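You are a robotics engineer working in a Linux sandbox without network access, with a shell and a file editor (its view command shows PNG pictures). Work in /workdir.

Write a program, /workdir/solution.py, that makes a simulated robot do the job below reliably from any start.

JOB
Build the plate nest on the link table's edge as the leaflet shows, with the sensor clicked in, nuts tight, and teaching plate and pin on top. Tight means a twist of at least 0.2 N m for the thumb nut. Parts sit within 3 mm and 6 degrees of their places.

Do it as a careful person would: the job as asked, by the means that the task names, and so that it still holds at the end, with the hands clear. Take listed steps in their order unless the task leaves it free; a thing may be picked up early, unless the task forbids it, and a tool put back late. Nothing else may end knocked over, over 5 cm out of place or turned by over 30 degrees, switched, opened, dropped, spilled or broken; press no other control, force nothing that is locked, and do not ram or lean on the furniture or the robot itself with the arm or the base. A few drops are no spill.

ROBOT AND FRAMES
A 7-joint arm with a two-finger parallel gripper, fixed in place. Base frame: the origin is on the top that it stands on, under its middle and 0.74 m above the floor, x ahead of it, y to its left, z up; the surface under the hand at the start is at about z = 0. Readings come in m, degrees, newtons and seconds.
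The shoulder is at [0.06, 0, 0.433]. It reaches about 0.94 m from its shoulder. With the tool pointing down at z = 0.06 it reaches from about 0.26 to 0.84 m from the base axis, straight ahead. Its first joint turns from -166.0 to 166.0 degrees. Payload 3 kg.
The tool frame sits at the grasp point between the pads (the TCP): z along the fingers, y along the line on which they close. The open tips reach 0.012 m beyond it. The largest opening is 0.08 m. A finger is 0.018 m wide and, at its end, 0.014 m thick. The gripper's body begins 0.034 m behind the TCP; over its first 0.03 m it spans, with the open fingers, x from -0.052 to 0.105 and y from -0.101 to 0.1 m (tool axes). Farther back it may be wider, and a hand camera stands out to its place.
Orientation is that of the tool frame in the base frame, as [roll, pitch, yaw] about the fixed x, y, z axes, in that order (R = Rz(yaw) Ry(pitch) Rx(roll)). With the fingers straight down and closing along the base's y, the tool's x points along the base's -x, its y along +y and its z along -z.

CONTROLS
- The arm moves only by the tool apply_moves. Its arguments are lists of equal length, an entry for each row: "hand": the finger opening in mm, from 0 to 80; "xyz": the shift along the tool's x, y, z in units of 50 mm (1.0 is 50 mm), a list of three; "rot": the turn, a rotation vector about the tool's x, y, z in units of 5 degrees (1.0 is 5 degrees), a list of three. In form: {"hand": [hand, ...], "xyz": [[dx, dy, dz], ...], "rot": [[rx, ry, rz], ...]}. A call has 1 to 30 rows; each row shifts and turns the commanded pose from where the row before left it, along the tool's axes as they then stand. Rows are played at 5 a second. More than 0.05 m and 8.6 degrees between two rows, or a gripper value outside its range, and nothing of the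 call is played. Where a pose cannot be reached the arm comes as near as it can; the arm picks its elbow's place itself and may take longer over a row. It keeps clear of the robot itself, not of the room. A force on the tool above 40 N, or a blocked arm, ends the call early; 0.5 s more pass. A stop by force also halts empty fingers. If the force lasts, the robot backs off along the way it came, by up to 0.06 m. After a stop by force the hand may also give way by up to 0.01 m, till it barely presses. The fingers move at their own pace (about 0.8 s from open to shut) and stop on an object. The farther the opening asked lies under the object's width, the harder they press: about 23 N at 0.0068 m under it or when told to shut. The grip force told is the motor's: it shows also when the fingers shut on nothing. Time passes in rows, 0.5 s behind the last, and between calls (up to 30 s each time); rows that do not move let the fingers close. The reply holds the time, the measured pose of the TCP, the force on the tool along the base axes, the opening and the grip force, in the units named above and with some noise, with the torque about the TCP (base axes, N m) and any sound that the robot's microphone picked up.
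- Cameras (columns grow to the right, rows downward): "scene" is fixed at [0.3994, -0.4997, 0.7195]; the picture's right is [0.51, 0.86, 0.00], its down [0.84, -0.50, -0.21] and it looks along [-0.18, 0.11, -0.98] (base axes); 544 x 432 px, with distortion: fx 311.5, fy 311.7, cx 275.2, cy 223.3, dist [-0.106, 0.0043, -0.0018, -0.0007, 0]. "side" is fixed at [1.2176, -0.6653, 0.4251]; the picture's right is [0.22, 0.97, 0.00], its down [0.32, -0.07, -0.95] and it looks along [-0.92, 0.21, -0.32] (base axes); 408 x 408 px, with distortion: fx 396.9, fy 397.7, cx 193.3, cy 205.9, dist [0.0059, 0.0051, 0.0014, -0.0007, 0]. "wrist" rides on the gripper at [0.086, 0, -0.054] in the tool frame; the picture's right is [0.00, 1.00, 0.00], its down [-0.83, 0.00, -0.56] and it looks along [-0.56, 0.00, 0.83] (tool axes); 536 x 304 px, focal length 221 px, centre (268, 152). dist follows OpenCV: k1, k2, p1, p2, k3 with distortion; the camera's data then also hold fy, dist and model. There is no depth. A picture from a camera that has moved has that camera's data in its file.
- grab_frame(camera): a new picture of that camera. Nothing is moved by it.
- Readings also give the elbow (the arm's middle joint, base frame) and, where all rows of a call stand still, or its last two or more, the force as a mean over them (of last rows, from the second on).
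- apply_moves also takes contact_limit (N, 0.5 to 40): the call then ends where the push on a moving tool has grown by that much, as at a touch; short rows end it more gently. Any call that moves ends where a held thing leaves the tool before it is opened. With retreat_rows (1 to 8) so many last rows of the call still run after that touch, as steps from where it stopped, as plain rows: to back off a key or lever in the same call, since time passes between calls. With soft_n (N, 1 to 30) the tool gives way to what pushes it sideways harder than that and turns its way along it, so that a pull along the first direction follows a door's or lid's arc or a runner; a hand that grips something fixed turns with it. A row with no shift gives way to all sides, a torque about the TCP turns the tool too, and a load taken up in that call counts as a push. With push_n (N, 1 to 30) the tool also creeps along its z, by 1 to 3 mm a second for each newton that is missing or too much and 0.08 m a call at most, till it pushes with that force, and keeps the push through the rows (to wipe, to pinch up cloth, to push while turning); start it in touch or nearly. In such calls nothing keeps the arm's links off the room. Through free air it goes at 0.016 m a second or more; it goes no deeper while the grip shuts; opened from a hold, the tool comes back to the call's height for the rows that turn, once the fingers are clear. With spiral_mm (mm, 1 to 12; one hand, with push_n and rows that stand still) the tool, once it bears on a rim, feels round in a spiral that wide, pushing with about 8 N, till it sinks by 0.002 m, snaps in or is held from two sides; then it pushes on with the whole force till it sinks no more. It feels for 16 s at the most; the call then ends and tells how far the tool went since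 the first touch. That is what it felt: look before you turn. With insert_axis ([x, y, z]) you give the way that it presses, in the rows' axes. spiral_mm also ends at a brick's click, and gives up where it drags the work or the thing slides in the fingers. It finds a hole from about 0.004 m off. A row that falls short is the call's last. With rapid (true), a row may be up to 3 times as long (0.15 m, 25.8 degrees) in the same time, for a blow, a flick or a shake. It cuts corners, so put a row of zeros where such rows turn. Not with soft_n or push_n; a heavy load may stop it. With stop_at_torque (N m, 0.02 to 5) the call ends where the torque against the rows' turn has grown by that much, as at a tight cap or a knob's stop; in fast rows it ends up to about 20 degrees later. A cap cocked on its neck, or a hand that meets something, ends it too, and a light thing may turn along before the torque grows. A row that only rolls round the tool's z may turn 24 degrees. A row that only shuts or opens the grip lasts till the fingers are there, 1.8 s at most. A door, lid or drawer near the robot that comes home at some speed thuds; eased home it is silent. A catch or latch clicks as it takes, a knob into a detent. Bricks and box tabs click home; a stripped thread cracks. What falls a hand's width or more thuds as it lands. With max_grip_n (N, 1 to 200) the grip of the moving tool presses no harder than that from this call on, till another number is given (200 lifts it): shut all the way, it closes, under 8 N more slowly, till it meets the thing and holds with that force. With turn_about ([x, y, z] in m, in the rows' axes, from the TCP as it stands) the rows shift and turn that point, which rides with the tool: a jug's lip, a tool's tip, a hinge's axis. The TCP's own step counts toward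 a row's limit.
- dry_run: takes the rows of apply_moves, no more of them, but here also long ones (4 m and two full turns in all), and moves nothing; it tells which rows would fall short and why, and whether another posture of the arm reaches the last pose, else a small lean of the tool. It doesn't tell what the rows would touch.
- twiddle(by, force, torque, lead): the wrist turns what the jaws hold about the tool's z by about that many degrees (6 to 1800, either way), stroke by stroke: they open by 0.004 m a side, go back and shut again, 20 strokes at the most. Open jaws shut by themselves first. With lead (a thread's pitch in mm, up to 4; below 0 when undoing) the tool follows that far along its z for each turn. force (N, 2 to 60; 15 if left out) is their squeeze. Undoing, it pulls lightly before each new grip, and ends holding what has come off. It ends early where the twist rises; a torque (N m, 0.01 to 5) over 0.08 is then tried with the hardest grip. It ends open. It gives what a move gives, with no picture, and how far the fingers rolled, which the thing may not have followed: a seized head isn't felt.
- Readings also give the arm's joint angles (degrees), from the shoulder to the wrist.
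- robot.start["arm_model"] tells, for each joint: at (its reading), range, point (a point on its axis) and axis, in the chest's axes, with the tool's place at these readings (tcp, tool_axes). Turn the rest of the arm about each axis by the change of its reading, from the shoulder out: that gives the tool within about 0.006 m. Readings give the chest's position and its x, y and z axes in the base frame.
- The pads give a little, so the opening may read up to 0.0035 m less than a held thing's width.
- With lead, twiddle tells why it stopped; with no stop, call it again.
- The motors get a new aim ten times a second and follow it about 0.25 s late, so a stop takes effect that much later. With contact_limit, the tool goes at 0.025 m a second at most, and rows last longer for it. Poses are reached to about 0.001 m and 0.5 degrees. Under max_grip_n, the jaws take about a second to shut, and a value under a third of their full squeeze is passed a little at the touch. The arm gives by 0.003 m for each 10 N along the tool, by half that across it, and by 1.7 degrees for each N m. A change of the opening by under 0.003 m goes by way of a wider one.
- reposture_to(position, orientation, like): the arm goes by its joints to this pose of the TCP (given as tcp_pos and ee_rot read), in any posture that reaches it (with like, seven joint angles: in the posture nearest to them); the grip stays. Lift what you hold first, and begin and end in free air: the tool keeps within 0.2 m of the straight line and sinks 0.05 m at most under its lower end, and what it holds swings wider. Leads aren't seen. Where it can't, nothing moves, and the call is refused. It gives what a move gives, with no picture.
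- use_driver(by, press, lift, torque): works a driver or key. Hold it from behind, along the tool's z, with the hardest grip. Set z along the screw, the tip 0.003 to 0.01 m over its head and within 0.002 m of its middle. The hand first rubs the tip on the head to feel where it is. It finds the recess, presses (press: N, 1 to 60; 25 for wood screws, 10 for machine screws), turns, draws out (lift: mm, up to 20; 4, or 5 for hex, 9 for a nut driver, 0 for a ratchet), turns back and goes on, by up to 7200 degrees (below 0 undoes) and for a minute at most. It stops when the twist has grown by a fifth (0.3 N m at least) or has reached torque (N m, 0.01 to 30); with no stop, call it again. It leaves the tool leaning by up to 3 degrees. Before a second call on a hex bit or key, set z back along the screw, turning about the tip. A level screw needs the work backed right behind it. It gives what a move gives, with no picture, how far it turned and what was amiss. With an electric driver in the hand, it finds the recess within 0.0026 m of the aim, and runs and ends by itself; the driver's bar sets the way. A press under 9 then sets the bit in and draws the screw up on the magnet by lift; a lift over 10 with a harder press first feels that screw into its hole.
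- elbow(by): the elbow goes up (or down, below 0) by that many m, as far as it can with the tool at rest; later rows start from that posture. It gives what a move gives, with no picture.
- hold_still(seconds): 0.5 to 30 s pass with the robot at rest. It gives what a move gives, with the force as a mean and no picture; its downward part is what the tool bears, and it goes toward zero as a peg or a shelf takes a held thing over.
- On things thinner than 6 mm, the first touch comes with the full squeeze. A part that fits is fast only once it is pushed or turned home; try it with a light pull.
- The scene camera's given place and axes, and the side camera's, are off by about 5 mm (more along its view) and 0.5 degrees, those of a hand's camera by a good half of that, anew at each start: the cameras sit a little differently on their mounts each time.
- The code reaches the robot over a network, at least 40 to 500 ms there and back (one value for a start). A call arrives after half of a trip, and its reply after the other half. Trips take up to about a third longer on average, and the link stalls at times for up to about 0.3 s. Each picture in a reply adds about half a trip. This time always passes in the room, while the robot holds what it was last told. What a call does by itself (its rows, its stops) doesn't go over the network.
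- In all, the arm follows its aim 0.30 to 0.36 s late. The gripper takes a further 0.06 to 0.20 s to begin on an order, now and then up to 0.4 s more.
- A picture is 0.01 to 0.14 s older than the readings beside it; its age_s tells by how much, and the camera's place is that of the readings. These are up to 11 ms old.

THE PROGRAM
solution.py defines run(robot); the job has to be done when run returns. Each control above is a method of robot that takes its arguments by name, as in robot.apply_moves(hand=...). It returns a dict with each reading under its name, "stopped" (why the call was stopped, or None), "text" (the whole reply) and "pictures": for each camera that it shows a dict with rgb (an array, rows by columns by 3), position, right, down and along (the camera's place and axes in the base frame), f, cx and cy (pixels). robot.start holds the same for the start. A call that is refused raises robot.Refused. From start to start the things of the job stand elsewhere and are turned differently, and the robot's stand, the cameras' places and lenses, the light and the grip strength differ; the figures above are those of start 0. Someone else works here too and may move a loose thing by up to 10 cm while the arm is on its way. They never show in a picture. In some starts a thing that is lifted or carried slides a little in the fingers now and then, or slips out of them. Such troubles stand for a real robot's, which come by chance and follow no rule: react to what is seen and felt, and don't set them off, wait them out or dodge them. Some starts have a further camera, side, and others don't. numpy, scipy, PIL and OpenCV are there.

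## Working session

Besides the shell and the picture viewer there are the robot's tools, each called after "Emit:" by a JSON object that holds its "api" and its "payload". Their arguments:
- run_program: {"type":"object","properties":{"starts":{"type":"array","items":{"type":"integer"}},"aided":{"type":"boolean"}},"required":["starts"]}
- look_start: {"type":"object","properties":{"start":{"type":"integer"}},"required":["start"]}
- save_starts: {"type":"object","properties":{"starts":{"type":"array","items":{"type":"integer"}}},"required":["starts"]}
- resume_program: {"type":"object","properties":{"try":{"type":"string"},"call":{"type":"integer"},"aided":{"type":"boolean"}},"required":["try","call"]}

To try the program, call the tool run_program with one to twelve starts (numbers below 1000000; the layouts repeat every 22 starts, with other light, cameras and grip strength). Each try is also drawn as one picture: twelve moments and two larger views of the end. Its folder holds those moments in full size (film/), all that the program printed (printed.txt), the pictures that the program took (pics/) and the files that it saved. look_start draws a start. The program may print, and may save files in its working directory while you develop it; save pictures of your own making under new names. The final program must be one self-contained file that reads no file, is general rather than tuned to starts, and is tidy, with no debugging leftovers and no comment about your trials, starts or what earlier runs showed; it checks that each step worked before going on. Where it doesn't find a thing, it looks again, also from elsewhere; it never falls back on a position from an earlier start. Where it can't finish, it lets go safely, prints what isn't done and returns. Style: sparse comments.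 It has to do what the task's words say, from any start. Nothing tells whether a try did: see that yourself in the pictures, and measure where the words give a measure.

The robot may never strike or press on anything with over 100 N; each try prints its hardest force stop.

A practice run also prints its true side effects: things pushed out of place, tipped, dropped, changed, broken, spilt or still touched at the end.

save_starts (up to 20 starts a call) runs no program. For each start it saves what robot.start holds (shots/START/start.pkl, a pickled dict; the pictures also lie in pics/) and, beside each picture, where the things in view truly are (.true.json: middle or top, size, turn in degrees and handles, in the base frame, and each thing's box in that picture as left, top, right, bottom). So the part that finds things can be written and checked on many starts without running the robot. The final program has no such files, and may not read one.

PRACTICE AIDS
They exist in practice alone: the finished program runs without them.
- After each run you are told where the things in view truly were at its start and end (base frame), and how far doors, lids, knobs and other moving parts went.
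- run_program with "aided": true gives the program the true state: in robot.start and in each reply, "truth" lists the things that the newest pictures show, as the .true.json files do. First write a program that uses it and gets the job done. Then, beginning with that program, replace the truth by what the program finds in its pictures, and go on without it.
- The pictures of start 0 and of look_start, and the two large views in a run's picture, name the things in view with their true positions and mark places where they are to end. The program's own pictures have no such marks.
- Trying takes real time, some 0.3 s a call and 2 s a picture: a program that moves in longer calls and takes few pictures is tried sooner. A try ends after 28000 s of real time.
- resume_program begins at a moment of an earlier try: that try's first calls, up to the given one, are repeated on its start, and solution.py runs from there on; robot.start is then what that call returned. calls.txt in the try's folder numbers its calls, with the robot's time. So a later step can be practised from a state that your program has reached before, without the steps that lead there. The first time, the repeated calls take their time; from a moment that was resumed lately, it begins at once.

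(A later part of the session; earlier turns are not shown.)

```bash
cd /workdir; wc -l src/*.py; ls runs | tail -30; cat src/a_geom.py src/b_parts.py
```

```text
  225 src/a_geom.py
  128 src/b_parts.py
  139 src/c_arm.py
  272 src/d_view.py
  217 src/e_find.py
   92 src/f_room.py
  190 src/g_look.py
  246 src/h_plan.py
  424 src/i_build.py
 1933 total
011_start4
011_start5
011_start6
011_start8
012_start15
012_start16
012_start18
012_start19
012_start20
012_start21
013_start19
014_start19
015_start19
016_start11
017_start0
017_start19
017_start3
017_start9
018_start22
018_start23
018_start24
018_start26
018_start27
018_start28
018_start29
018_start31
018_start33
018_start36
018_start40
018_start42
"""Builds the hand-off plate nest: finds the parts by fitting their shapes to pictures, then fits them in order."""
import collections
import copy
import functools
import itertools
import re

import cv2
import numpy as np
from scipy.spatial.transform import Rotation

MM = 0.001
DEG = np.pi / 180
UP = np.array([0.0, 0.0, 1.0])


# ---------------------------------------------------------------- frames

def unit(v):
    v = np.asarray(v, float)
    return v / np.maximum(np.linalg.norm(v, axis=-1, keepdims=True), 1e-12)


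def frame(position=(0, 0, 0), rotation=None):
    T = np.eye(4)
    T[:3, 3] = position
    if rotation is not None:
        T[:3, :3] = rotation
    return T


def shift(x=0.0, y=0.0, z=0.0):
    return frame((x, y, z))


def turn(x=0.0, y=0.0, z=0.0):
    return frame(rotation=cv2.Rodrigues(np.array([x, y, z], float))[0])


def twist(v):
    return shift(*v[:3]) @ turn(*v[3:])


def inverse(T):
    return frame(-T[:3, :3].T @ T[:3, 3], T[:3, :3].T)


def apply(T, points):
    return np.asarray(points, float) @ T[:3, :3].T + T[:3, 3]


def rotvec(R):
    return Rotation.from_matrix(R[:3, :3]).as_rotvec()


def angle_between(A, B):
    return float(np.arccos(np.clip((np.sum(A[:3, :3] * B[:3, :3]) - 1) / 2, -1, 1)))


def distance(A, B):
    return float(np.linalg.norm(A[:3, 3] - B[:3, 3]))


def blend(A, B, t):
    step = turn(*(t * rotvec(A[:3, :3].T @ B[:3, :3])))
    return frame((1 - t) * A[:3, 3] + t * B[:3, 3], (A @ step)[:3, :3])


def raised(pose, height):
    return shift(z=height) @ pose


def backed(tool, way):
    return tool @ shift(z=-way)


def upright(pose):
    return pose[2, 2] > 0.9


def ramp(x, zero, one):
    return np.clip((x - zero) / (one - zero), 0, 1)


def thinned(items, most):
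    return items[::len(items) // most + 1]


def compass(length, count):
    return [length * turn(z=2 * np.pi * i / count)[:3, 0] for i in range(count)]


def grid(*axes):
    return np.stack(np.meshgrid(*axes, indexing='ij'), -1).reshape(-1, len(axes))


# ---------------------------------------------------------------- shapes (sizes in mm)

def loft(lower, upper):
    return np.array([lower, upper], float) * MM


def prism(outline, z0, z1):
    return loft([(x, y, z0) for x, y in outline], [(x, y, z1) for x, y in outline])


def box(x0, x1, y0, y1, z0, z1):
    return prism([(x0, y0), (x1, y0), (x1, y1), (x0, y1)], z0, z1)


def ring(radius, z, x=0.0, y=0.0, sides=24):
    a = np.arange(sides) * 2 * np.pi / sides
    return [(x + radius * np.cos(t), y + radius * np.sin(t), z) for t in a]


def square(half, z, x=0.0, y=0.0):
    return [(x + i * half, y + j * half, z) for i, j in ((-1, -1), (1, -1), (1, 1), (-1, 1))]


def cone(r0, z0, r1, z1, x=0.0, y=0.0, sides=24):
    return loft(ring(r0, z0, x, y, sides), ring(r1, z1, x, y, sides))


def rod(radius, z0, z1, x=0.0, y=0.0, sides=24):
    return cone(radius, z0, radius, z1, x, y, sides)


def along(a, b, spacing):
    count = max(1, int(np.linalg.norm(b - a) / spacing + 0.37))
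    return a + (b - a) * ((np.arange(count) + 0.5) / count)[:, None]


def face_planes(solid):
    """Outward planes of a loft: its sides, then its two ends."""
    lower, upper = solid
    normals = np.cross(np.roll(upper, -1, 0) - lower, upper - np.roll(lower, -1, 0))
    ends = [np.cross(r - r[0], np.roll(r, -1, 0) - r[0]).sum(0) for r in solid]
    normals = unit(np.vstack([normals, ends]) * 1e6)
    anchors = np.vstack([lower, lower[0], upper[0]])
    normals *= np.sign(np.sum(normals * (anchors - solid.mean((0, 1))), 1))[:, None]
    return np.c_[normals, -np.sum(normals * anchors, 1)]


class Shape:
    """A union of convex lofts, with marks (rims of holes, prints) on faces that look up."""

    def __init__(self, solids, marks=(), spacing=0.0):
        self.solids = solids
        planes = [face_planes(s) for s in solids]
        self.planes, self.firsts = np.vstack(planes), np.cumsum([0] + [len(p) for p in planes[:-1]])
        self.corners = np.vstack([s.reshape(-1, 3) for s in solids])
        self.low, self.high = self.corners.min(0), self.corners.max(0)
        self.centre = (self.low + self.high) / 2
        self.radius = np.linalg.norm(self.corners - self.centre, axis=1).max()
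        if spacing:
            self._sample_edges(marks, spacing * MM)

    def _sample_edges(self, marks, spacing):
        faces = collections.defaultdict(list)
        for solid, first in zip(self.solids, self.firsts):
            n, normal, corner = len(solid[0]), self.planes[first:, :3], lambda k, i: tuple(solid[k, i % n].round(6))
            for i in range(n):
                faces[frozenset((corner(0, i), corner(1, i)))] += normal[i], normal[(i - 1) % n]
                for k in (0, 1):
                    faces[frozenset((corner(k, i), corner(k, i + 1)))] += normal[i], normal[n + k]
        outer = {ends: [n for n in normals if min(n @ m for m in normals) > -0.999] for ends, normals in faces.items()}
        edges = [(*np.array(sorted(ends)), *normals[:2], False) for ends, normals in outer.items() if len(normals) > 1]
        for mark in marks:
            mark = np.array(mark) * MM
            edges += [(a, b, UP, UP, True) for a, b in zip(mark, np.roll(mark, -1, 0))]
        rows = []
        for a, b, n1, n2, mark in edges:
            points = along(a, b, spacing)
            tail = np.r_[unit(b - a), n1, n2, np.linalg.norm(b - a) / len(points), mark]
            rows.append(np.c_[points, np.tile(tail, (len(points), 1))])
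        rows = np.vstack(rows)
        point, tangent, n1, n2, mark = rows[:, :3], rows[:, 3:6], rows[:, 6:9], rows[:, 9:12], rows[:, 13] > 0
        # How much of a small circle round an edge is solid tells a true edge from a seam between lofts.
        a = (np.arange(36) + 0.5) * 10 * DEG
        circle = np.cos(a)[:, None, None] * n1 + np.sin(a)[:, None, None] * np.cross(tangent, n1)
        filled = (self.depth((point + 0.2 * MM * circle).reshape(-1, 3)) < 0).reshape(36, -1).mean(0)
        smooth = (np.sum(n1 * n2, 1) > 0.84) & ~mark
        keep = mark | (smooth & (filled < 0.51)) | (filled < 0.43) | ((filled > 0.6) & (filled < 0.9))
        self.point, self.tangent, self.n1, self.n2 = point[keep], tangent[keep], n1[keep], n2[keep]
        self.length, self.smooth = rows[keep, 12], smooth[keep]

    def _per_solid(self, reduce, rows):
        return np.array([reduce(part, axis=0) for part in np.split(rows, self.firsts[1:])])

    def depth(self, points):
        """Signed distance from the surface; outside it never reads too large."""
        return self._per_solid(np.maximum.reduce, self.planes[:, :3] @ points.T + self.planes[:, 3:]).min(0)

    def hides(self, eye, points, slack=0.1 * MM):
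        """Which points the shape hides from the eye."""
        rate = self.planes[:, :3] @ (points - eye).T + 1e-13
        t = -(self.planes[:, :3] @ eye + self.planes[:, 3] + slack)[:, None] / rate
        enter = self._per_solid(np.maximum.reduce, t * (rate < 0))
        leave = self._per_solid(np.minimum.reduce, np.where(rate > 0, t, 1))
        return (enter < leave).any(0)

    def seen_edges(self, eye, most):
        """Indices of the edge samples that show from the eye, and how many each one stands for."""
        ray = eye - self.point
        f1, f2 = np.einsum('ij,ij->i', ray, self.n1), np.einsum('ij,ij->i', ray, self.n2)
        facing = np.flatnonzero(np.where(self.smooth, f1 * f2 < 0, (f1 > 0) | (f2 > 0)))
        index = thinned(facing, most)
        return index[~self.hides(eye, self.point[index])], len(facing) / max(len(index), 1)

    def skin(self, spacing):
        """Points all over the surface."""
        points = [self.corners]
        for lower, upper in self.solids:
            for a, b, c, d in zip(lower, np.roll(lower, -1, 0), upper, np.roll(upper, -1, 0)):
                points += [along(a, b, spacing), along(c, d, spacing), along(a, c, spacing)]
                points += [along(a + t * (c - a), b + t * (d - b), spacing)
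                           for t in np.linspace(0, 1, int(np.linalg.norm(c - a) / spacing) + 2)[1:-1]]
            for end in (lower, upper):
                rim = np.vstack([along(a, b, spacing) for a, b in zip(end, np.roll(end, -1, 0))])
                points += [along(end.mean(0), p, spacing) for p in rim]
        points = np.vstack(points)
        points = points[self.depth(points) > -0.1 * MM]
        count = len(self.corners)
        first = np.unique(np.round(points[count:] / (0.7 * spacing)), axis=0, return_index=True)[1]
        return np.vstack([points[:count], points[count:][first]])


# ---------------------------------------------------------------- the kit and its surroundings

SIDES = (-1, 1)
CORNERS = ((-1, 1), (1, 1), (1, -1), (-1, -1))
STUD_X, GUIDE_X, GUIDE_Y = 30.0, 61.4, 40.25
LINK_Z, BRACKET_Z, DECK_Z, THREAD_Z, STUD_Z = 44.9, 51.8, 79.8, 85.9, 92.0


def stud_holes(z):
    return [ring(8.6, z)] + [ring(3.45, z, i * STUD_X, 0, 16) for i in SIDES]


def link_shape():
    solids = [box(-123, 123, -26, 103.6, 32.5, LINK_Z), box(-56, 56, -30.6, 26, LINK_Z, BRACKET_Z),
              box(-56, 56, -30.6, -26, 24.4, LINK_Z)]
    for i in SIDES:
        solids += [rod(2.9, BRACKET_Z, STUD_Z, i * STUD_X, 0, 16), box(i * 93.5, i * 116.5, -40, -16, 0, 3),
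                   box(i * 93.5, i * 116.5, -16, 94, 0, 32.5)]
    marks = [ring(8.4, BRACKET_Z), ring(7, LINK_Z, -70, 72.1)]
    marks += [ring(4.15, LINK_Z, i * 105.2, y, 12) for i in SIDES for y in (0.1, 80.5)]
    return Shape(solids, marks, 3.0)


def deck_shape():
    wing = [(35.9, -24.9), (48, -53.4), (71, -53.4), (75, -49.4), (75, 49.4), (71, 53.4), (48, 53.4), (35.9, 24.9)]
    solids = [box(-35.9, 35.9, -24.9, 24.9, 0, 10)] + [prism([(i * x, y) for x, y in wing], 0, 10) for i in SIDES]
    return Shape(solids, stud_holes(10) + [square(6.3, 10, i * GUIDE_X, j * GUIDE_Y) for i, j in CORNERS], 3.0)


def guide_shape():
    wall = [(10.9, 32.4), (10.9, 42.6), (6.8, 42.6), (3.1, 38.1), (3.1, 32.4)]
    mitre = [(u, u, z) for u, z in wall]
    return Shape([box(-5.9, 5.9, -5.9, 5.9, 0, 12), box(-10.9, 10.9, -10.9, 10.9, 12, 32.4),
                  loft([(u, -10.9, z) for u, z in wall], mitre), loft([(-10.9, u, z) for u, z in wall], mitre)],
                 spacing=2.0)


def wedge(half, side):
    return loft(*[[(x, y, z) for y, z in side] for x in (-half, half)])


LINK = link_shape()
LEAFLET = Shape([wedge(210, [(-96, 0), (57, 265), (60, 263), (-92, 0)])], spacing=12.0)
HOLDER = Shape([box(-100, 100, -50, 50, 0, 18.6)], [square(6.6, 18.6, x, -27.5) for x in (-75, -25, 25, 75)], 4.0)
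LEAFLET_BULK = Shape([wedge(211, [(-98, 0), (56, 267), (62, 264), (-90, 0)]), box(-211, 211, -96, 99, 0, 4),
                      wedge(130, [(-94, 0), (52, 255), (58, 255), (98, 0)])])
STAND = Shape([box(-202, 152, -128, 218, 72, 101), rod(110, 0, 72), rod(40, 101, 900, -150, 170, 12),
               box(-95, 132, -95, 95, 101, 118), box(-90, 60, -68, 68, 118, 200), rod(70, 118, 330, 60, 0, 12)])
SHAPES = {
    'sensor': Shape([rod(7.8, 0, 34.7)], [ring(4.8, 35.3)], 2.0),
    'spacer': Shape([box(-43, 43, -21.8, 21.8, 0, 18)], stud_holes(18), 2.5),
    'deck': deck_shape(),
    'nut': Shape([rod(12.4, 3.5, 16.7), rod(8.8, 0, 3.5)], [ring(3.1, 16.7, sides=16)], 2.0),
    'guide': guide_shape(),
    'plate': Shape([box(-63.9, 63.9, -42.6, 42.6, 0, 7.2), rod(14, 7.2, 29.7)], [ring(5.1, 29.7)], 3.0),
    'pin': Shape([rod(4.85, 0, 18.8), rod(7.9, 18.8, 37.5), cone(7.9, 37.5, 0.8, 49.4)], spacing=2.0),
}


def finger_solids(side, gap):
    def section(y0, y1, x, z):
        return [(-x, side * (gap / 2 + y0), z), (x, side * (gap / 2 + y0), z),
                (x, side * (gap / 2 + y1), z), (-x, side * (gap / 2 + y1), z)]
    return [loft(section(0, 14, 9, 11.7), section(0, 14, 9, -6)),
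            loft(section(7, 14.5, 9, -6), section(15, 26, 10.5, -23)),
            loft(section(9, 26, 10.5, -23), section(9, 26, 10.5, -36))]


@functools.cache
def finger_shape(gap):
    return Shape(finger_solids(-1, gap) + finger_solids(1, gap))


def hand_shape():
    def section(x, y, z):
        return [(-x, -y, z), (x, -y, z), (x, y, z), (-x, y, z)]
    camera = [(71, -66), (95, -50), (110, -71), (86, -87)]
    return Shape([loft(section(18, 98, -34), section(23, 103, -46)), loft(section(23, 103, -46), section(32, 104, -120)),
                  box(-53, -20, -18, 18, -80, -43), loft(*[[(x, y, z) for x, z in camera] for y in (-14, 14)]),
                  box(28, 80, -6, 6, -100, -70), box(-45, 45, -94, 94, -152, -112), rod(48, -300, -112, sides=12)])


HAND = hand_shape()


def rests(shape, *turns):
    """Poses in which a shape lies on z = 0 with its middle over the origin."""
    poses = [turn(*np.radians(t)) @ shift(*-shape.centre) for t in turns]
    return [shift(z=-apply(T, shape.corners)[:, 2].min()) @ T for T in poses]


class Thing:
    """Something in the scene. Its fold is the number of alike turns about its z; 0 if it is round."""

    def __init__(self, name, shape, colour, fold=1, tumbles=(), bulk=None):
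        self.name, self.shape, self.colour, self.fold = name, shape, colour, fold
        self.kind = name.split()[-1]
        self.rests = [np.eye(4)] + rests(shape, *tumbles)
        self.bulk, self.berth = bulk or shape, 0.0
        self.skin = self.bulk.skin(np.clip(shape.radius / 22, 4 * MM, 15 * MM))
        self.spots = thinned(shape.centre + 0.9 * (shape.skin(shape.radius / 6)[len(shape.corners):] - shape.centre), 60)
        self.pose = self.grip = self.width = None
        self.seated = False

    def __repr__(self):
        return self.name

    @property
    def centre(self):
        return apply(self.pose, self.shape.centre)

    def at(self, pose):
        twin = copy.copy(self)
        twin.pose = pose
        return twin


def kit():
    side, over = (0, 90, 0), (180, 0, 0)
    sides = (side, (0, -90, 0), (90, 0, 0), (-90, 0, 0))
    table = [('sensor', 'orange', 0, (side,)), ('spacer', 'blue', 2, ()), ('deck', 'white', 2, ()),
             ('first nut', 'yellow', 0, (side, over)), ('second nut', 'yellow', 0, (side, over)),
             ('red guide', 'red', 1, sides), ('first black guide', 'black', 1, sides),
             ('second black guide', 'black', 1, sides), ('third black guide', 'black', 1, sides),
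             ('plate', 'yellow', 2, ()), ('pin', 'steel', 0, (side,))]
    return [Thing(name, SHAPES[name.split()[-1]], *rest) for name, *rest in table]
```

```bash
cd /workdir; cat src/c_arm.py src/d_view.py
```

```text
# ---------------------------------------------------------------- the arm

CAMERA = shift(0.086, 0, -0.0535) @ turn(y=-34.18 * DEG) @ turn(z=90 * DEG)


def tool_pose(position, yaw, pitch=0.0):
    """Fingers down, the camera towards yaw; a positive pitch lifts the camera."""
    return shift(*position) @ turn(z=yaw) @ turn(x=np.pi) @ turn(y=pitch)


def lean(tool):
    return np.degrees(np.arccos(np.clip(-tool[2, 2], -1, 1)))


def reading_pose(reading):
    return frame(reading['tcp_pos'], Rotation.from_euler('xyz', reading['ee_rot'], degrees=True).as_matrix())


class Kinematics:
    def __init__(self, start):
        model = start['arm_model']
        chest = frame(start['chest position'], np.array(start['chest axes']).T)
        self.rest = np.radians(model['at'])
        self.low = np.radians(np.maximum(np.array(model['range'])[:, 0] + 4, [-360, -360, -360, 33, -360, -360, -360]))
        self.spare = np.radians([4, 4, 4, 1.5, 4, 4, 4])
        self.high = np.radians(model['range'])[:, 1] - self.spare
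        self.points, self.axes = apply(chest, model['point']), unit(np.array(model['axis']) @ chest[:3, :3].T)
        self.tool = chest @ frame(model['tcp'], np.array(model['tool_axes']).T)
        self.shoulder = self.points[0]

    def forward(self, q):
        """The tool's pose, and a point on each joint's axis with that axis."""
        R, t, points, axes = np.eye(3), np.zeros(3), np.zeros((7, 3)), np.zeros((7, 3))
        for i in range(7):
            points[i], axes[i] = R @ self.points[i] + t, R @ self.axes[i]
            R = R @ cv2.Rodrigues(self.axes[i] * (q[i] - self.rest[i]))[0]
            t = points[i] - R @ self.points[i]
        return frame(t, R) @ self.tool, points, axes

    def solve(self, pose, seed, slack=0.0):
        """Joint angles near the seed that reach the pose with the elbow up, or None."""
        limits = self.low - slack, self.high + np.minimum(slack, self.spare)
        q, weight, last = np.clip(seed, *limits), np.array([1, 1, 0.15, 1, 1, 1, 1]), np.inf
        for step in range(40):
            tool, points, axes = self.forward(q)
            error = np.r_[pose[:3, 3] - tool[:3, 3], 0.3 * cv2.Rodrigues(pose[:3, :3] @ tool[:3, :3].T)[0][:, 0]]
            size = np.linalg.norm(error)
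            if size < 0.4 * MM:
                return q
            if step > 5 and size > 0.97 * last:
                return None
            last = size
            arms = tool[:3, 3] - points
            linear = axes[:, [1, 2, 0]] * arms[:, [2, 0, 1]] - axes[:, [2, 0, 1]] * arms[:, [1, 2, 0]]
            J = np.r_[linear.T, 0.3 * axes.T] * weight
            change = weight * (J.T @ np.linalg.solve(J @ J.T + 1e-4 * np.eye(6), error))
            q = np.clip(q + change * min(1, 0.5 / np.abs(change).max()), *limits)
        return None

    def reach(self, pose):
        wrist = pose[:3, 3] - 0.207 * pose[:3, 2] - self.shoulder
        if np.linalg.norm(wrist) > 0.81:
            return None
        azimuth = np.arctan2(wrist[1], wrist[0])
        roll = azimuth - np.arctan2(-pose[0, 1], pose[1, 1])
        roll = (roll + 225 * DEG) % (2 * np.pi) - 225 * DEG
        far = np.clip((np.hypot(wrist[0], wrist[1]) - 0.2) / 0.55, 0, 1)
        return self.solve(pose, np.array([azimuth, 1.1 * far, 0, 2.8 - 1.7 * far, 0, 0.2 + 0.7 * far, roll]))

    def links(self, q):
        """Spheres round the wrist and the forearm."""
        _, points, axes = self.forward(q)
        wrist, elbow = points[5], points[3]
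        centres = [wrist + 0.06 * axes[5], wrist - 0.06 * axes[5], (wrist + points[6]) / 2,
                   0.75 * wrist + 0.25 * elbow, 0.5 * wrist + 0.5 * elbow, 0.25 * wrist + 0.75 * elbow, elbow]
        return np.array(centres), np.array([0.068, 0.068, 0.065, 0.095, 0.085, 0.08, 0.09])


class Arm:
    """Plays poses as rows and keeps track of the pose that is commanded."""

    def __init__(self, robot):
        self.robot = robot
        self.model = Kinematics(robot.start)
        self.opening, self.sounds = 80.0, []
        self.take(robot.start, rebase=True)

    def take(self, reading, rebase=False):
        self.reading = reading
        self.pose = reading_pose(reading)
        self.joints = np.radians(reading['joint angles'])
        self.gap = reading['finger_gap'] / MM
        self.sounds += re.findall('[a-z]+', str(reading.get('heard', '')))
        if rebase or reading['stopped']:
            self.aim = self.pose
        return reading

    def play(self, poses, opening=None, step=45 * MM, swing=8.3 * DEG, **options):
        """Moves through the poses; False if the arm was stopped on the way."""
        self.opening = self.opening if opening is None else float(np.clip(opening, 0, 80))
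        path = [self.aim]
        for pose in poses:
            start = path[-1]
            count = int(np.ceil(max(distance(start, pose) / step, angle_between(start, pose) / swing, 0.5) - 1e-6))
            path += [blend(start, pose, (i + 1) / count) for i in range(count)]
        for first in range(0, len(path) - 1, 30):
            part = path[first:first + 31]
            rows = [inverse(a) @ b for a, b in zip(part, part[1:])]
            reading = self.robot.apply_moves(
                hand=[self.opening] * len(rows), xyz=[np.round(r[:3, 3] / (50 * MM), 7).tolist() for r in rows],
                rot=[np.round(rotvec(r) / (5 * DEG), 7).tolist() for r in rows], **options)
            self.aim = part[-1]
            if self.take(reading)['stopped']:
                return False
        return True

    def grip(self, opening, **options):
        return self.play([self.aim], opening, **options)

    def roll(self, angle, sink, swing, **options):
        count = int(abs(angle) / swing) + 1
        return self.play([self.aim @ twist(np.array([0, 0, sink, 0, 0, angle]) * (i + 1) / count) for i in range(count)],
                         swing=swing, **options)

    def press(self, force, slide=np.zeros(3), **options):
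        """Presses straight down, and then slides along."""
        to_tool, count = self.aim[:3, :3].T, int(np.ceil(np.linalg.norm(slide) / (4 * MM)))
        rows = [[0.0] * 3] * 4 + [(to_tool @ slide / max(count, 1) / (50 * MM)).tolist()] * count
        self.take(self.robot.apply_moves(hand=[self.opening] * len(rows), xyz=rows, rot=[[0.0] * 3] * len(rows),
                                         push_n=force, insert_axis=(to_tool @ -UP).tolist(), **options), rebase=True)

    def reposture(self, pose, joints):
        angles = Rotation.from_matrix(pose[:3, :3]).as_euler('xyz', degrees=True)
        self.take(self.robot.reposture_to(position=pose[:3, 3].tolist(), orientation=angles.tolist(),
                                          like=np.degrees(joints).tolist()))
        if not self.reading['stopped']:
            self.aim = pose


# ---------------------------------------------------------------- pictures

def greenish(logs):
    green = logs[..., 1] - (logs[..., 0] + logs[..., 2]) / 2
    return (green > 0.08) & (green < 0.33) & (np.abs(logs[..., 0] - logs[..., 2]) < 0.6) & (logs[..., 1] > 4.1)


def sample(image, pixels, method=cv2.INTER_LINEAR):
    pixels = pixels.astype(np.float32)
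    return cv2.remap(image, pixels.reshape(-1, pixels.shape[-2], 2), None, method, borderMode=cv2.BORDER_REPLICATE)


class Lens:
    """What the wrist pictures share: how the camera truly sits, and the colour of the table in them."""

    def __init__(self):
        self.mount = np.zeros(6)
        self.table, self.share = np.log([120.0, 132.0, 114.0]), 0.02

    def camera(self, tool):
        return tool @ CAMERA @ twist(self.mount)

    def balanced(self, logs):
        table = greenish(logs)
        if table.mean() > self.share:
            self.table, self.share = np.median(logs[table], 0), table.mean()
        logs = logs - self.table.astype(np.float32)
        table &= np.ptp(logs, axis=2) < 0.05
        return logs - (np.float32(np.median(logs[table])) if table.mean() > 0.03 else 0)


class Sight:
    """What a camera sees from one place, with the fingers in the way."""

    def __init__(self, picture, pose, tool, gap):
        self.focal, self.centre = picture['f'], np.array([picture['cx'], picture['cy']]) - 0.5
        self.matrix = np.array([[self.focal, 0, self.centre[0]], [0, self.focal, self.centre[1]], [0, 0, 1]])
        self.size = np.array(picture['rgb'].shape[1::-1])
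        self.tool, self.fingers = tool, finger_shape(round(gap))
        self.place(pose)

    def place(self, pose):
        self.pose, self.eye, self.inverse = pose, pose[:3, 3], inverse(pose)
        self.finger_row = self.project(apply(self.tool, self.fingers.corners))[:, 1].min() - 4

    def project(self, points):
        x, y, z = self.inverse[:3, :3] @ np.reshape(points, (-1, 3)).T + self.inverse[:3, 3:]
        pixels = np.stack([x, y], 1) * (self.focal / np.maximum(z, 1e-3))[:, None] + self.centre
        return pixels.reshape(np.shape(points)[:-1] + (2,))

    def frames(self, pixels, margin=3):
        x, y = (self.size - 1) / 2
        return (np.abs(pixels[..., 0] - x) < x - margin) & (np.abs(pixels[..., 1] - y) < y - margin)

    def covers(self, centre, radius):
        local, slope = apply(self.inverse, centre), self.size / 2 / self.focal
        return np.all((np.abs(local[:2]) - slope * local[2]) / np.hypot(1, slope) < radius)

    def on_plane(self, pixels, height):
        rays = (np.reshape(pixels, (-1, 2)) - self.centre) / self.focal @ self.pose[:3, :2].T + self.pose[:3, 2]
        return self.eye + rays * (height - self.eye[2]) / np.minimum(rays[:, 2:], -1e-3)

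    def shows(self, points, others):
        """Which points lie in the picture with neither a finger nor another thing before them."""
        pixels = self.project(points)
        shown = self.frames(pixels)
        blockers = [(t.bulk, t.pose, 0.3 * MM) for t in others]
        if (pixels[shown, 1] > self.finger_row).any():
            blockers.append((self.fingers, self.tool, -0.7 * MM))
        for shape, pose, slack in blockers:
            if shown.any():
                to_local = inverse(pose)
                shown[shown] = ~shape.hides(apply(to_local, self.eye), apply(to_local, points[shown]), slack)
        return shown

    def blockers(self, centre, radius, things):
        """The things that come near the line of sight to a ball."""
        ray = centre - self.eye
        centres = np.reshape([t.centre for t in things], (-1, 3)) - self.eye
        gaps = np.linalg.norm(np.clip(centres @ ray / (ray @ ray), 0, 1)[:, None] * ray - centres, axis=1)
        line = self.eye + np.linspace(0, 1, 30)[:, None] * ray
        return [t for t, gap in zip(things, gaps) if gap < radius + t.shape.radius
                and t.bulk.depth(apply(inverse(t.pose), line)).min() < radius + 8 * MM]

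    def outline(self, shape, pose, others, most=600):
        """The shape's edge samples that show: points, their normals in the picture and their lengths in pixels."""
        index, stride = shape.seen_edges(apply(inverse(pose), self.eye), most)
        index = index[self.shows(apply(pose, shape.point[index]), others)]
        points = apply(pose, shape.point[index])
        step = 1e4 * (self.project(points + 1e-4 * shape.tangent[index] @ pose[:3, :3].T) - self.project(points))
        return points, unit(step)[:, ::-1] * (1, -1), np.linalg.norm(step, axis=1) * shape.length[index] * stride

    def mask(self, things, grow=2):
        """The pixels that the fingers and these things cover."""
        mask = np.zeros(self.size[::-1], np.uint8)
        t = np.linspace(0, 1, 9)[:, None, None, None]
        for shape, pose in [(self.fingers, self.tool)] + [(thing.bulk, thing.pose) for thing in things]:
            for solid in shape.solids:
                corners = apply(pose, solid.reshape(-1, 3))
                if len(corners) <= 8:
                    corners = (t * corners[:, None] + (1 - t) * corners).reshape(-1, 3)
                corners = corners[apply(self.inverse, corners)[:, 2] > 0.02]
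                if len(corners) > 2:
                    cv2.fillConvexPoly(mask, cv2.convexHull(np.round(self.project(corners)).astype(np.int32)), 1)
        return cv2.dilate(mask, cv2.getStructuringElement(cv2.MORPH_ELLIPSE, (2 * grow + 1,) * 2)) > 0


class View(Sight):
    """A picture with its colours sorted and its edges marked."""

    def __init__(self, picture, lens, tool, gap, fixed=False):
        super().__init__(picture, lens.camera(tool), tool, gap)
        rgb = picture['rgb'].astype(np.float32)
        if fixed:
            self.place(frame(picture['position'], np.c_[picture['right'], picture['down'], picture['along']]))
        if 'dist' in picture:
            rgb = cv2.undistort(rgb, self.matrix, np.array(picture['dist']))
        self.image = cv2.GaussianBlur(rgb, (0, 0), 0.6)
        self.colours = self._classify(lens.balanced(np.log(self.image + 6)))
        self.edges = {0: self._thin_edges()}

    def tints(self):
        """The same view with only its tints, in which shiny steel has a plain outline on the green table."""
        twin, logs = copy.copy(self), np.log(self.image + 6)
        twin.image = np.dstack([np.clip(150 + 400 * (logs @ np.float32([0.5, -1, 0.5])), 0, 255)] * 3)
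        twin.edges = {0: 1.35 * twin._thin_edges()}
        return twin

    @staticmethod
    def _classify(logs):
        red, blue, bright = logs[..., 0] - logs[..., 1], logs[..., 2] - logs[..., 1], logs.max(2)
        strength, hue = np.hypot(red - 0.13, blue - 0.1), np.degrees(np.arctan2(blue - 0.1, red - 0.13))
        table = ramp(np.hypot(red, blue), 0.11, 0.06)
        grey = ramp(strength, 0.22, 0.14) * (1 - table)
        colours = {name: ramp(strength, 0.2, 0.3) * ramp(np.abs(hue - middle), width + 3, width - 3)
                   for name, middle, width in (('red', 0, 17), ('orange', -41, 23), ('yellow', -84, 20), ('blue', 125, 35))}
        dull = ramp(strength, 0.3, 0.22)
        colours.update(table=table, white=grey * ramp(bright, 0.0, 0.2),
                       black=np.maximum(grey * ramp(bright, 0.1, -0.15), dull * ramp(bright, -0.55, -0.85)))
        ground = cv2.medianBlur(np.clip(128 + 60 * logs, 0, 255).astype(np.uint8), 31)
        odd = np.abs(logs - (ground - np.float32(128)) / 60).max(2)
        colours['steel'] = ramp(odd, 0.06, 0.16) * dull
        glint = cv2.morphologyEx(logs.mean(2), cv2.MORPH_TOPHAT, np.ones((5, 5), np.uint8))
        colours['glint'] = cv2.dilate(ramp(glint, 0.06, 0.2) * dull, np.ones((5, 5), np.uint8))
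        return colours

    def _thin_edges(self):
        gx, gy = (cv2.Sobel(self.image, cv2.CV_32F, *order, scale=0.125) for order in ((1, 0), (0, 1)))
        xx, yy, xy = (gx * gx).sum(2), (gy * gy).sum(2), (gx * gy).sum(2)
        power = xx + yy + 1e-3
        self.faint = 2 * np.sqrt(np.percentile(power, 30)) + 0.012 * (self.image.mean(2) + 30)
        across = np.arctan2(2 * xy, xx - yy) / 2
        step = 1.6 * np.dstack([np.cos(across), np.sin(across)])
        pixels = np.dstack(np.meshgrid(*map(np.arange, self.size)))
        beside = np.maximum(sample(power, pixels + step), sample(power, pixels - step))
        weight = ramp(power / beside, 0.7, 1.3) / (power + 2 * self.faint ** 2)
        return np.dstack([(xx - yy) * weight, 2 * xy * weight]).astype(np.float32)

    def edge_map(self, blur):
        """Strength and doubled angle of the picture's edges."""
        if blur not in self.edges:
            self.edges[blur] = cv2.GaussianBlur(self.edges[0], (0, 0), blur) * np.float32(np.hypot(1, blur))
        return self.edges[blur]

    def offsets(self, pixels, normals, spread):
        """How far along each normal the likeliest edge lies, and how much it counts."""
        steps = np.arange(-int(10 * spread) - 4, int(10 * spread) + 5) * 0.25
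        line = pixels[:, None] + steps[:, None] * normals[:, None]
        sideways = normals[:, None, ::-1] * (1, -1)
        profile = sum(sample(self.image, line + k * sideways, cv2.INTER_CUBIC) for k in (-1, 0, 1)) / 3
        slope = np.linalg.norm(profile[:, 4:] - profile[:, :-4], axis=2)
        before, slope, after, steps = slope[:, :-2], slope[:, 1:-1], slope[:, 2:], steps[3:-3]
        faint = sample(self.faint, pixels[None])[0][:, None]
        worth = (slope >= before) * (slope > after) * (slope > faint) * slope / (slope + 3 * faint)
        best = np.arange(len(pixels)), np.argmax(worth * np.exp(-0.5 * (steps / (1.5 * spread)) ** 2), axis=1)
        bend = np.minimum(before[best] - 2 * slope[best] + after[best], -1e-6)
        offsets = steps[best[1]] + 0.25 * np.clip(0.5 * (before[best] - after[best]) / bend, -1, 1)
        return offsets, worth[best] / (1 + (offsets / (0.8 * spread)) ** 2) ** 2


# ---------------------------------------------------------------- fitting shapes to pictures

def leeway_of(*values):
    return np.array(values) * np.repeat([MM, DEG], 3)


LYING = leeway_of(20, 20, 0.01, 0.01, 0.01, 30)
MOUNT = leeway_of(3, 3, 3, 0.3, 0.3, 0.3)


def sweep(thing, poses, moves, views, others, blur=0, most=90):
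    """Edge and colour agreement, and the pixels of edge behind it, for each pose shifted by each move."""
    edge, length, colour, area = np.zeros((4, len(poses), len(moves)))
    centres = np.array([apply(pose, thing.shape.centre) for pose in poses])
    radius = thing.shape.radius + np.linalg.norm(centres - centres.mean(0), axis=1).max()
    for view in views:
        if not view.covers(centres.mean(0), radius):
            continue
        depth = max(apply(view.inverse, centres.mean(0))[2], 0.05)
        near = view.blockers(centres.mean(0), radius, others)
        edges = view.edge_map(round(2 * blur * view.focal / depth) / 2)
        for i, pose in enumerate(poses):
            points, normals, lengths = view.outline(thing.shape, pose, near, most)
            if len(points):
                pixels = view.project(points + moves[:, None])
                doubled = np.c_[normals[:, 0] ** 2 - normals[:, 1] ** 2, 2 * normals[:, 0] * normals[:, 1]]
                weights = view.frames(pixels) * lengths
                edge[i] += np.sum(np.sum(sample(edges, pixels) * doubled, 2) * weights, 1)
                length[i] += weights.sum(1)
                spots = apply(pose, thing.spots)
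                spots = spots[view.shows(spots, near)]
                if len(spots):
                    pixels = view.project(spots + moves[:, None])
                    weights = view.frames(pixels) / depth
                    colour[i] += np.sum(sample(view.colours[thing.colour], pixels) * weights, 1)
                    area[i] += weights.sum(1)
    return edge / (length + 25), colour / (area + 10), length


def judge(thing, pose, views, others):
    return [float(x[0, 0]) for x in sweep(thing, [pose], np.zeros((1, 3)), views, others, most=600)]


def equations(view, shape, pose, pivot, others, spread):
    """Normal equations for a twist of the shape in the pivot's frame, followed by a twist of the camera."""
    points, normals, lengths = view.outline(shape, pose, others)
    if len(points) < 4:
        return np.zeros((12, 12)), np.zeros(12)
    offsets, weights = view.offsets(view.project(points), normals, spread)
    local = apply(view.inverse, points)
    slope = np.c_[normals, -np.sum(normals * local[:, :2], 1) / local[:, 2]] * view.focal / local[:, 2:]
    turned = slope @ (inverse(pivot) @ view.pose)[:3, :3].T
    J = np.c_[turned, np.cross(apply(inverse(pivot), points), turned), -slope, -np.cross(local, slope)]
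    weights = weights * np.minimum(lengths, 5) / 3
    return J.T @ (J * weights[:, None]), J.T @ (weights * offsets)


def refine(shape, pose, views, others, leeway, pivot, spread):
    """Pulls a pose onto the edges in the pictures; leeway is how far it may shift and turn in the pivot's frame."""
    change, start, centre = np.zeros(6), inverse(pivot) @ pose, apply(pose, shape.centre)
    views = [(view, view.blockers(centre, shape.radius, others)) for view in views if view.covers(centre, shape.radius)]
    for spread in np.geomspace(spread, 0.7, 5).tolist() + [0.7]:
        H, g = np.diag(leeway ** -2.0), -change / leeway ** 2
        for view, near in views:
            matrix, vector = equations(view, shape, pose, pivot @ shift(*change[:3]), near, spread)
            H, g = H + matrix[:6, :6], g + vector[:6]
        change = change + np.linalg.solve(H, g)
        pose = pivot @ twist(change) @ start
    return pose


def calibrate(lens, things, views, scene, spreads):
    """Fits the camera's seat together with the places of things that were seen from several sides."""
    for spread in spreads:
        weights = np.r_[np.tile(LYING, len(things)), MOUNT] ** -2.0
        H, g = np.diag(weights), -weights * np.r_[np.zeros(6 * len(things)), lens.mount]
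        for i, thing in enumerate(things):
            index = np.r_[6 * i:6 * i + 6, -6:0]
            for view in views:
                matrix, vector = equations(view, thing.shape, thing.pose, shift(*thing.centre),
                                           [t for t in scene if t is not thing], spread)
                H[np.ix_(index, index)] += matrix
                g[index] += vector
        change = np.linalg.solve(H, g).reshape(-1, 6)
        for thing, step in zip(things, change):
            thing.pose = shift(*thing.centre) @ twist(step) @ shift(*-thing.centre) @ thing.pose
        lens.mount = lens.mount + change[-1]
        for view in views:
            view.place(lens.camera(view.tool))
```

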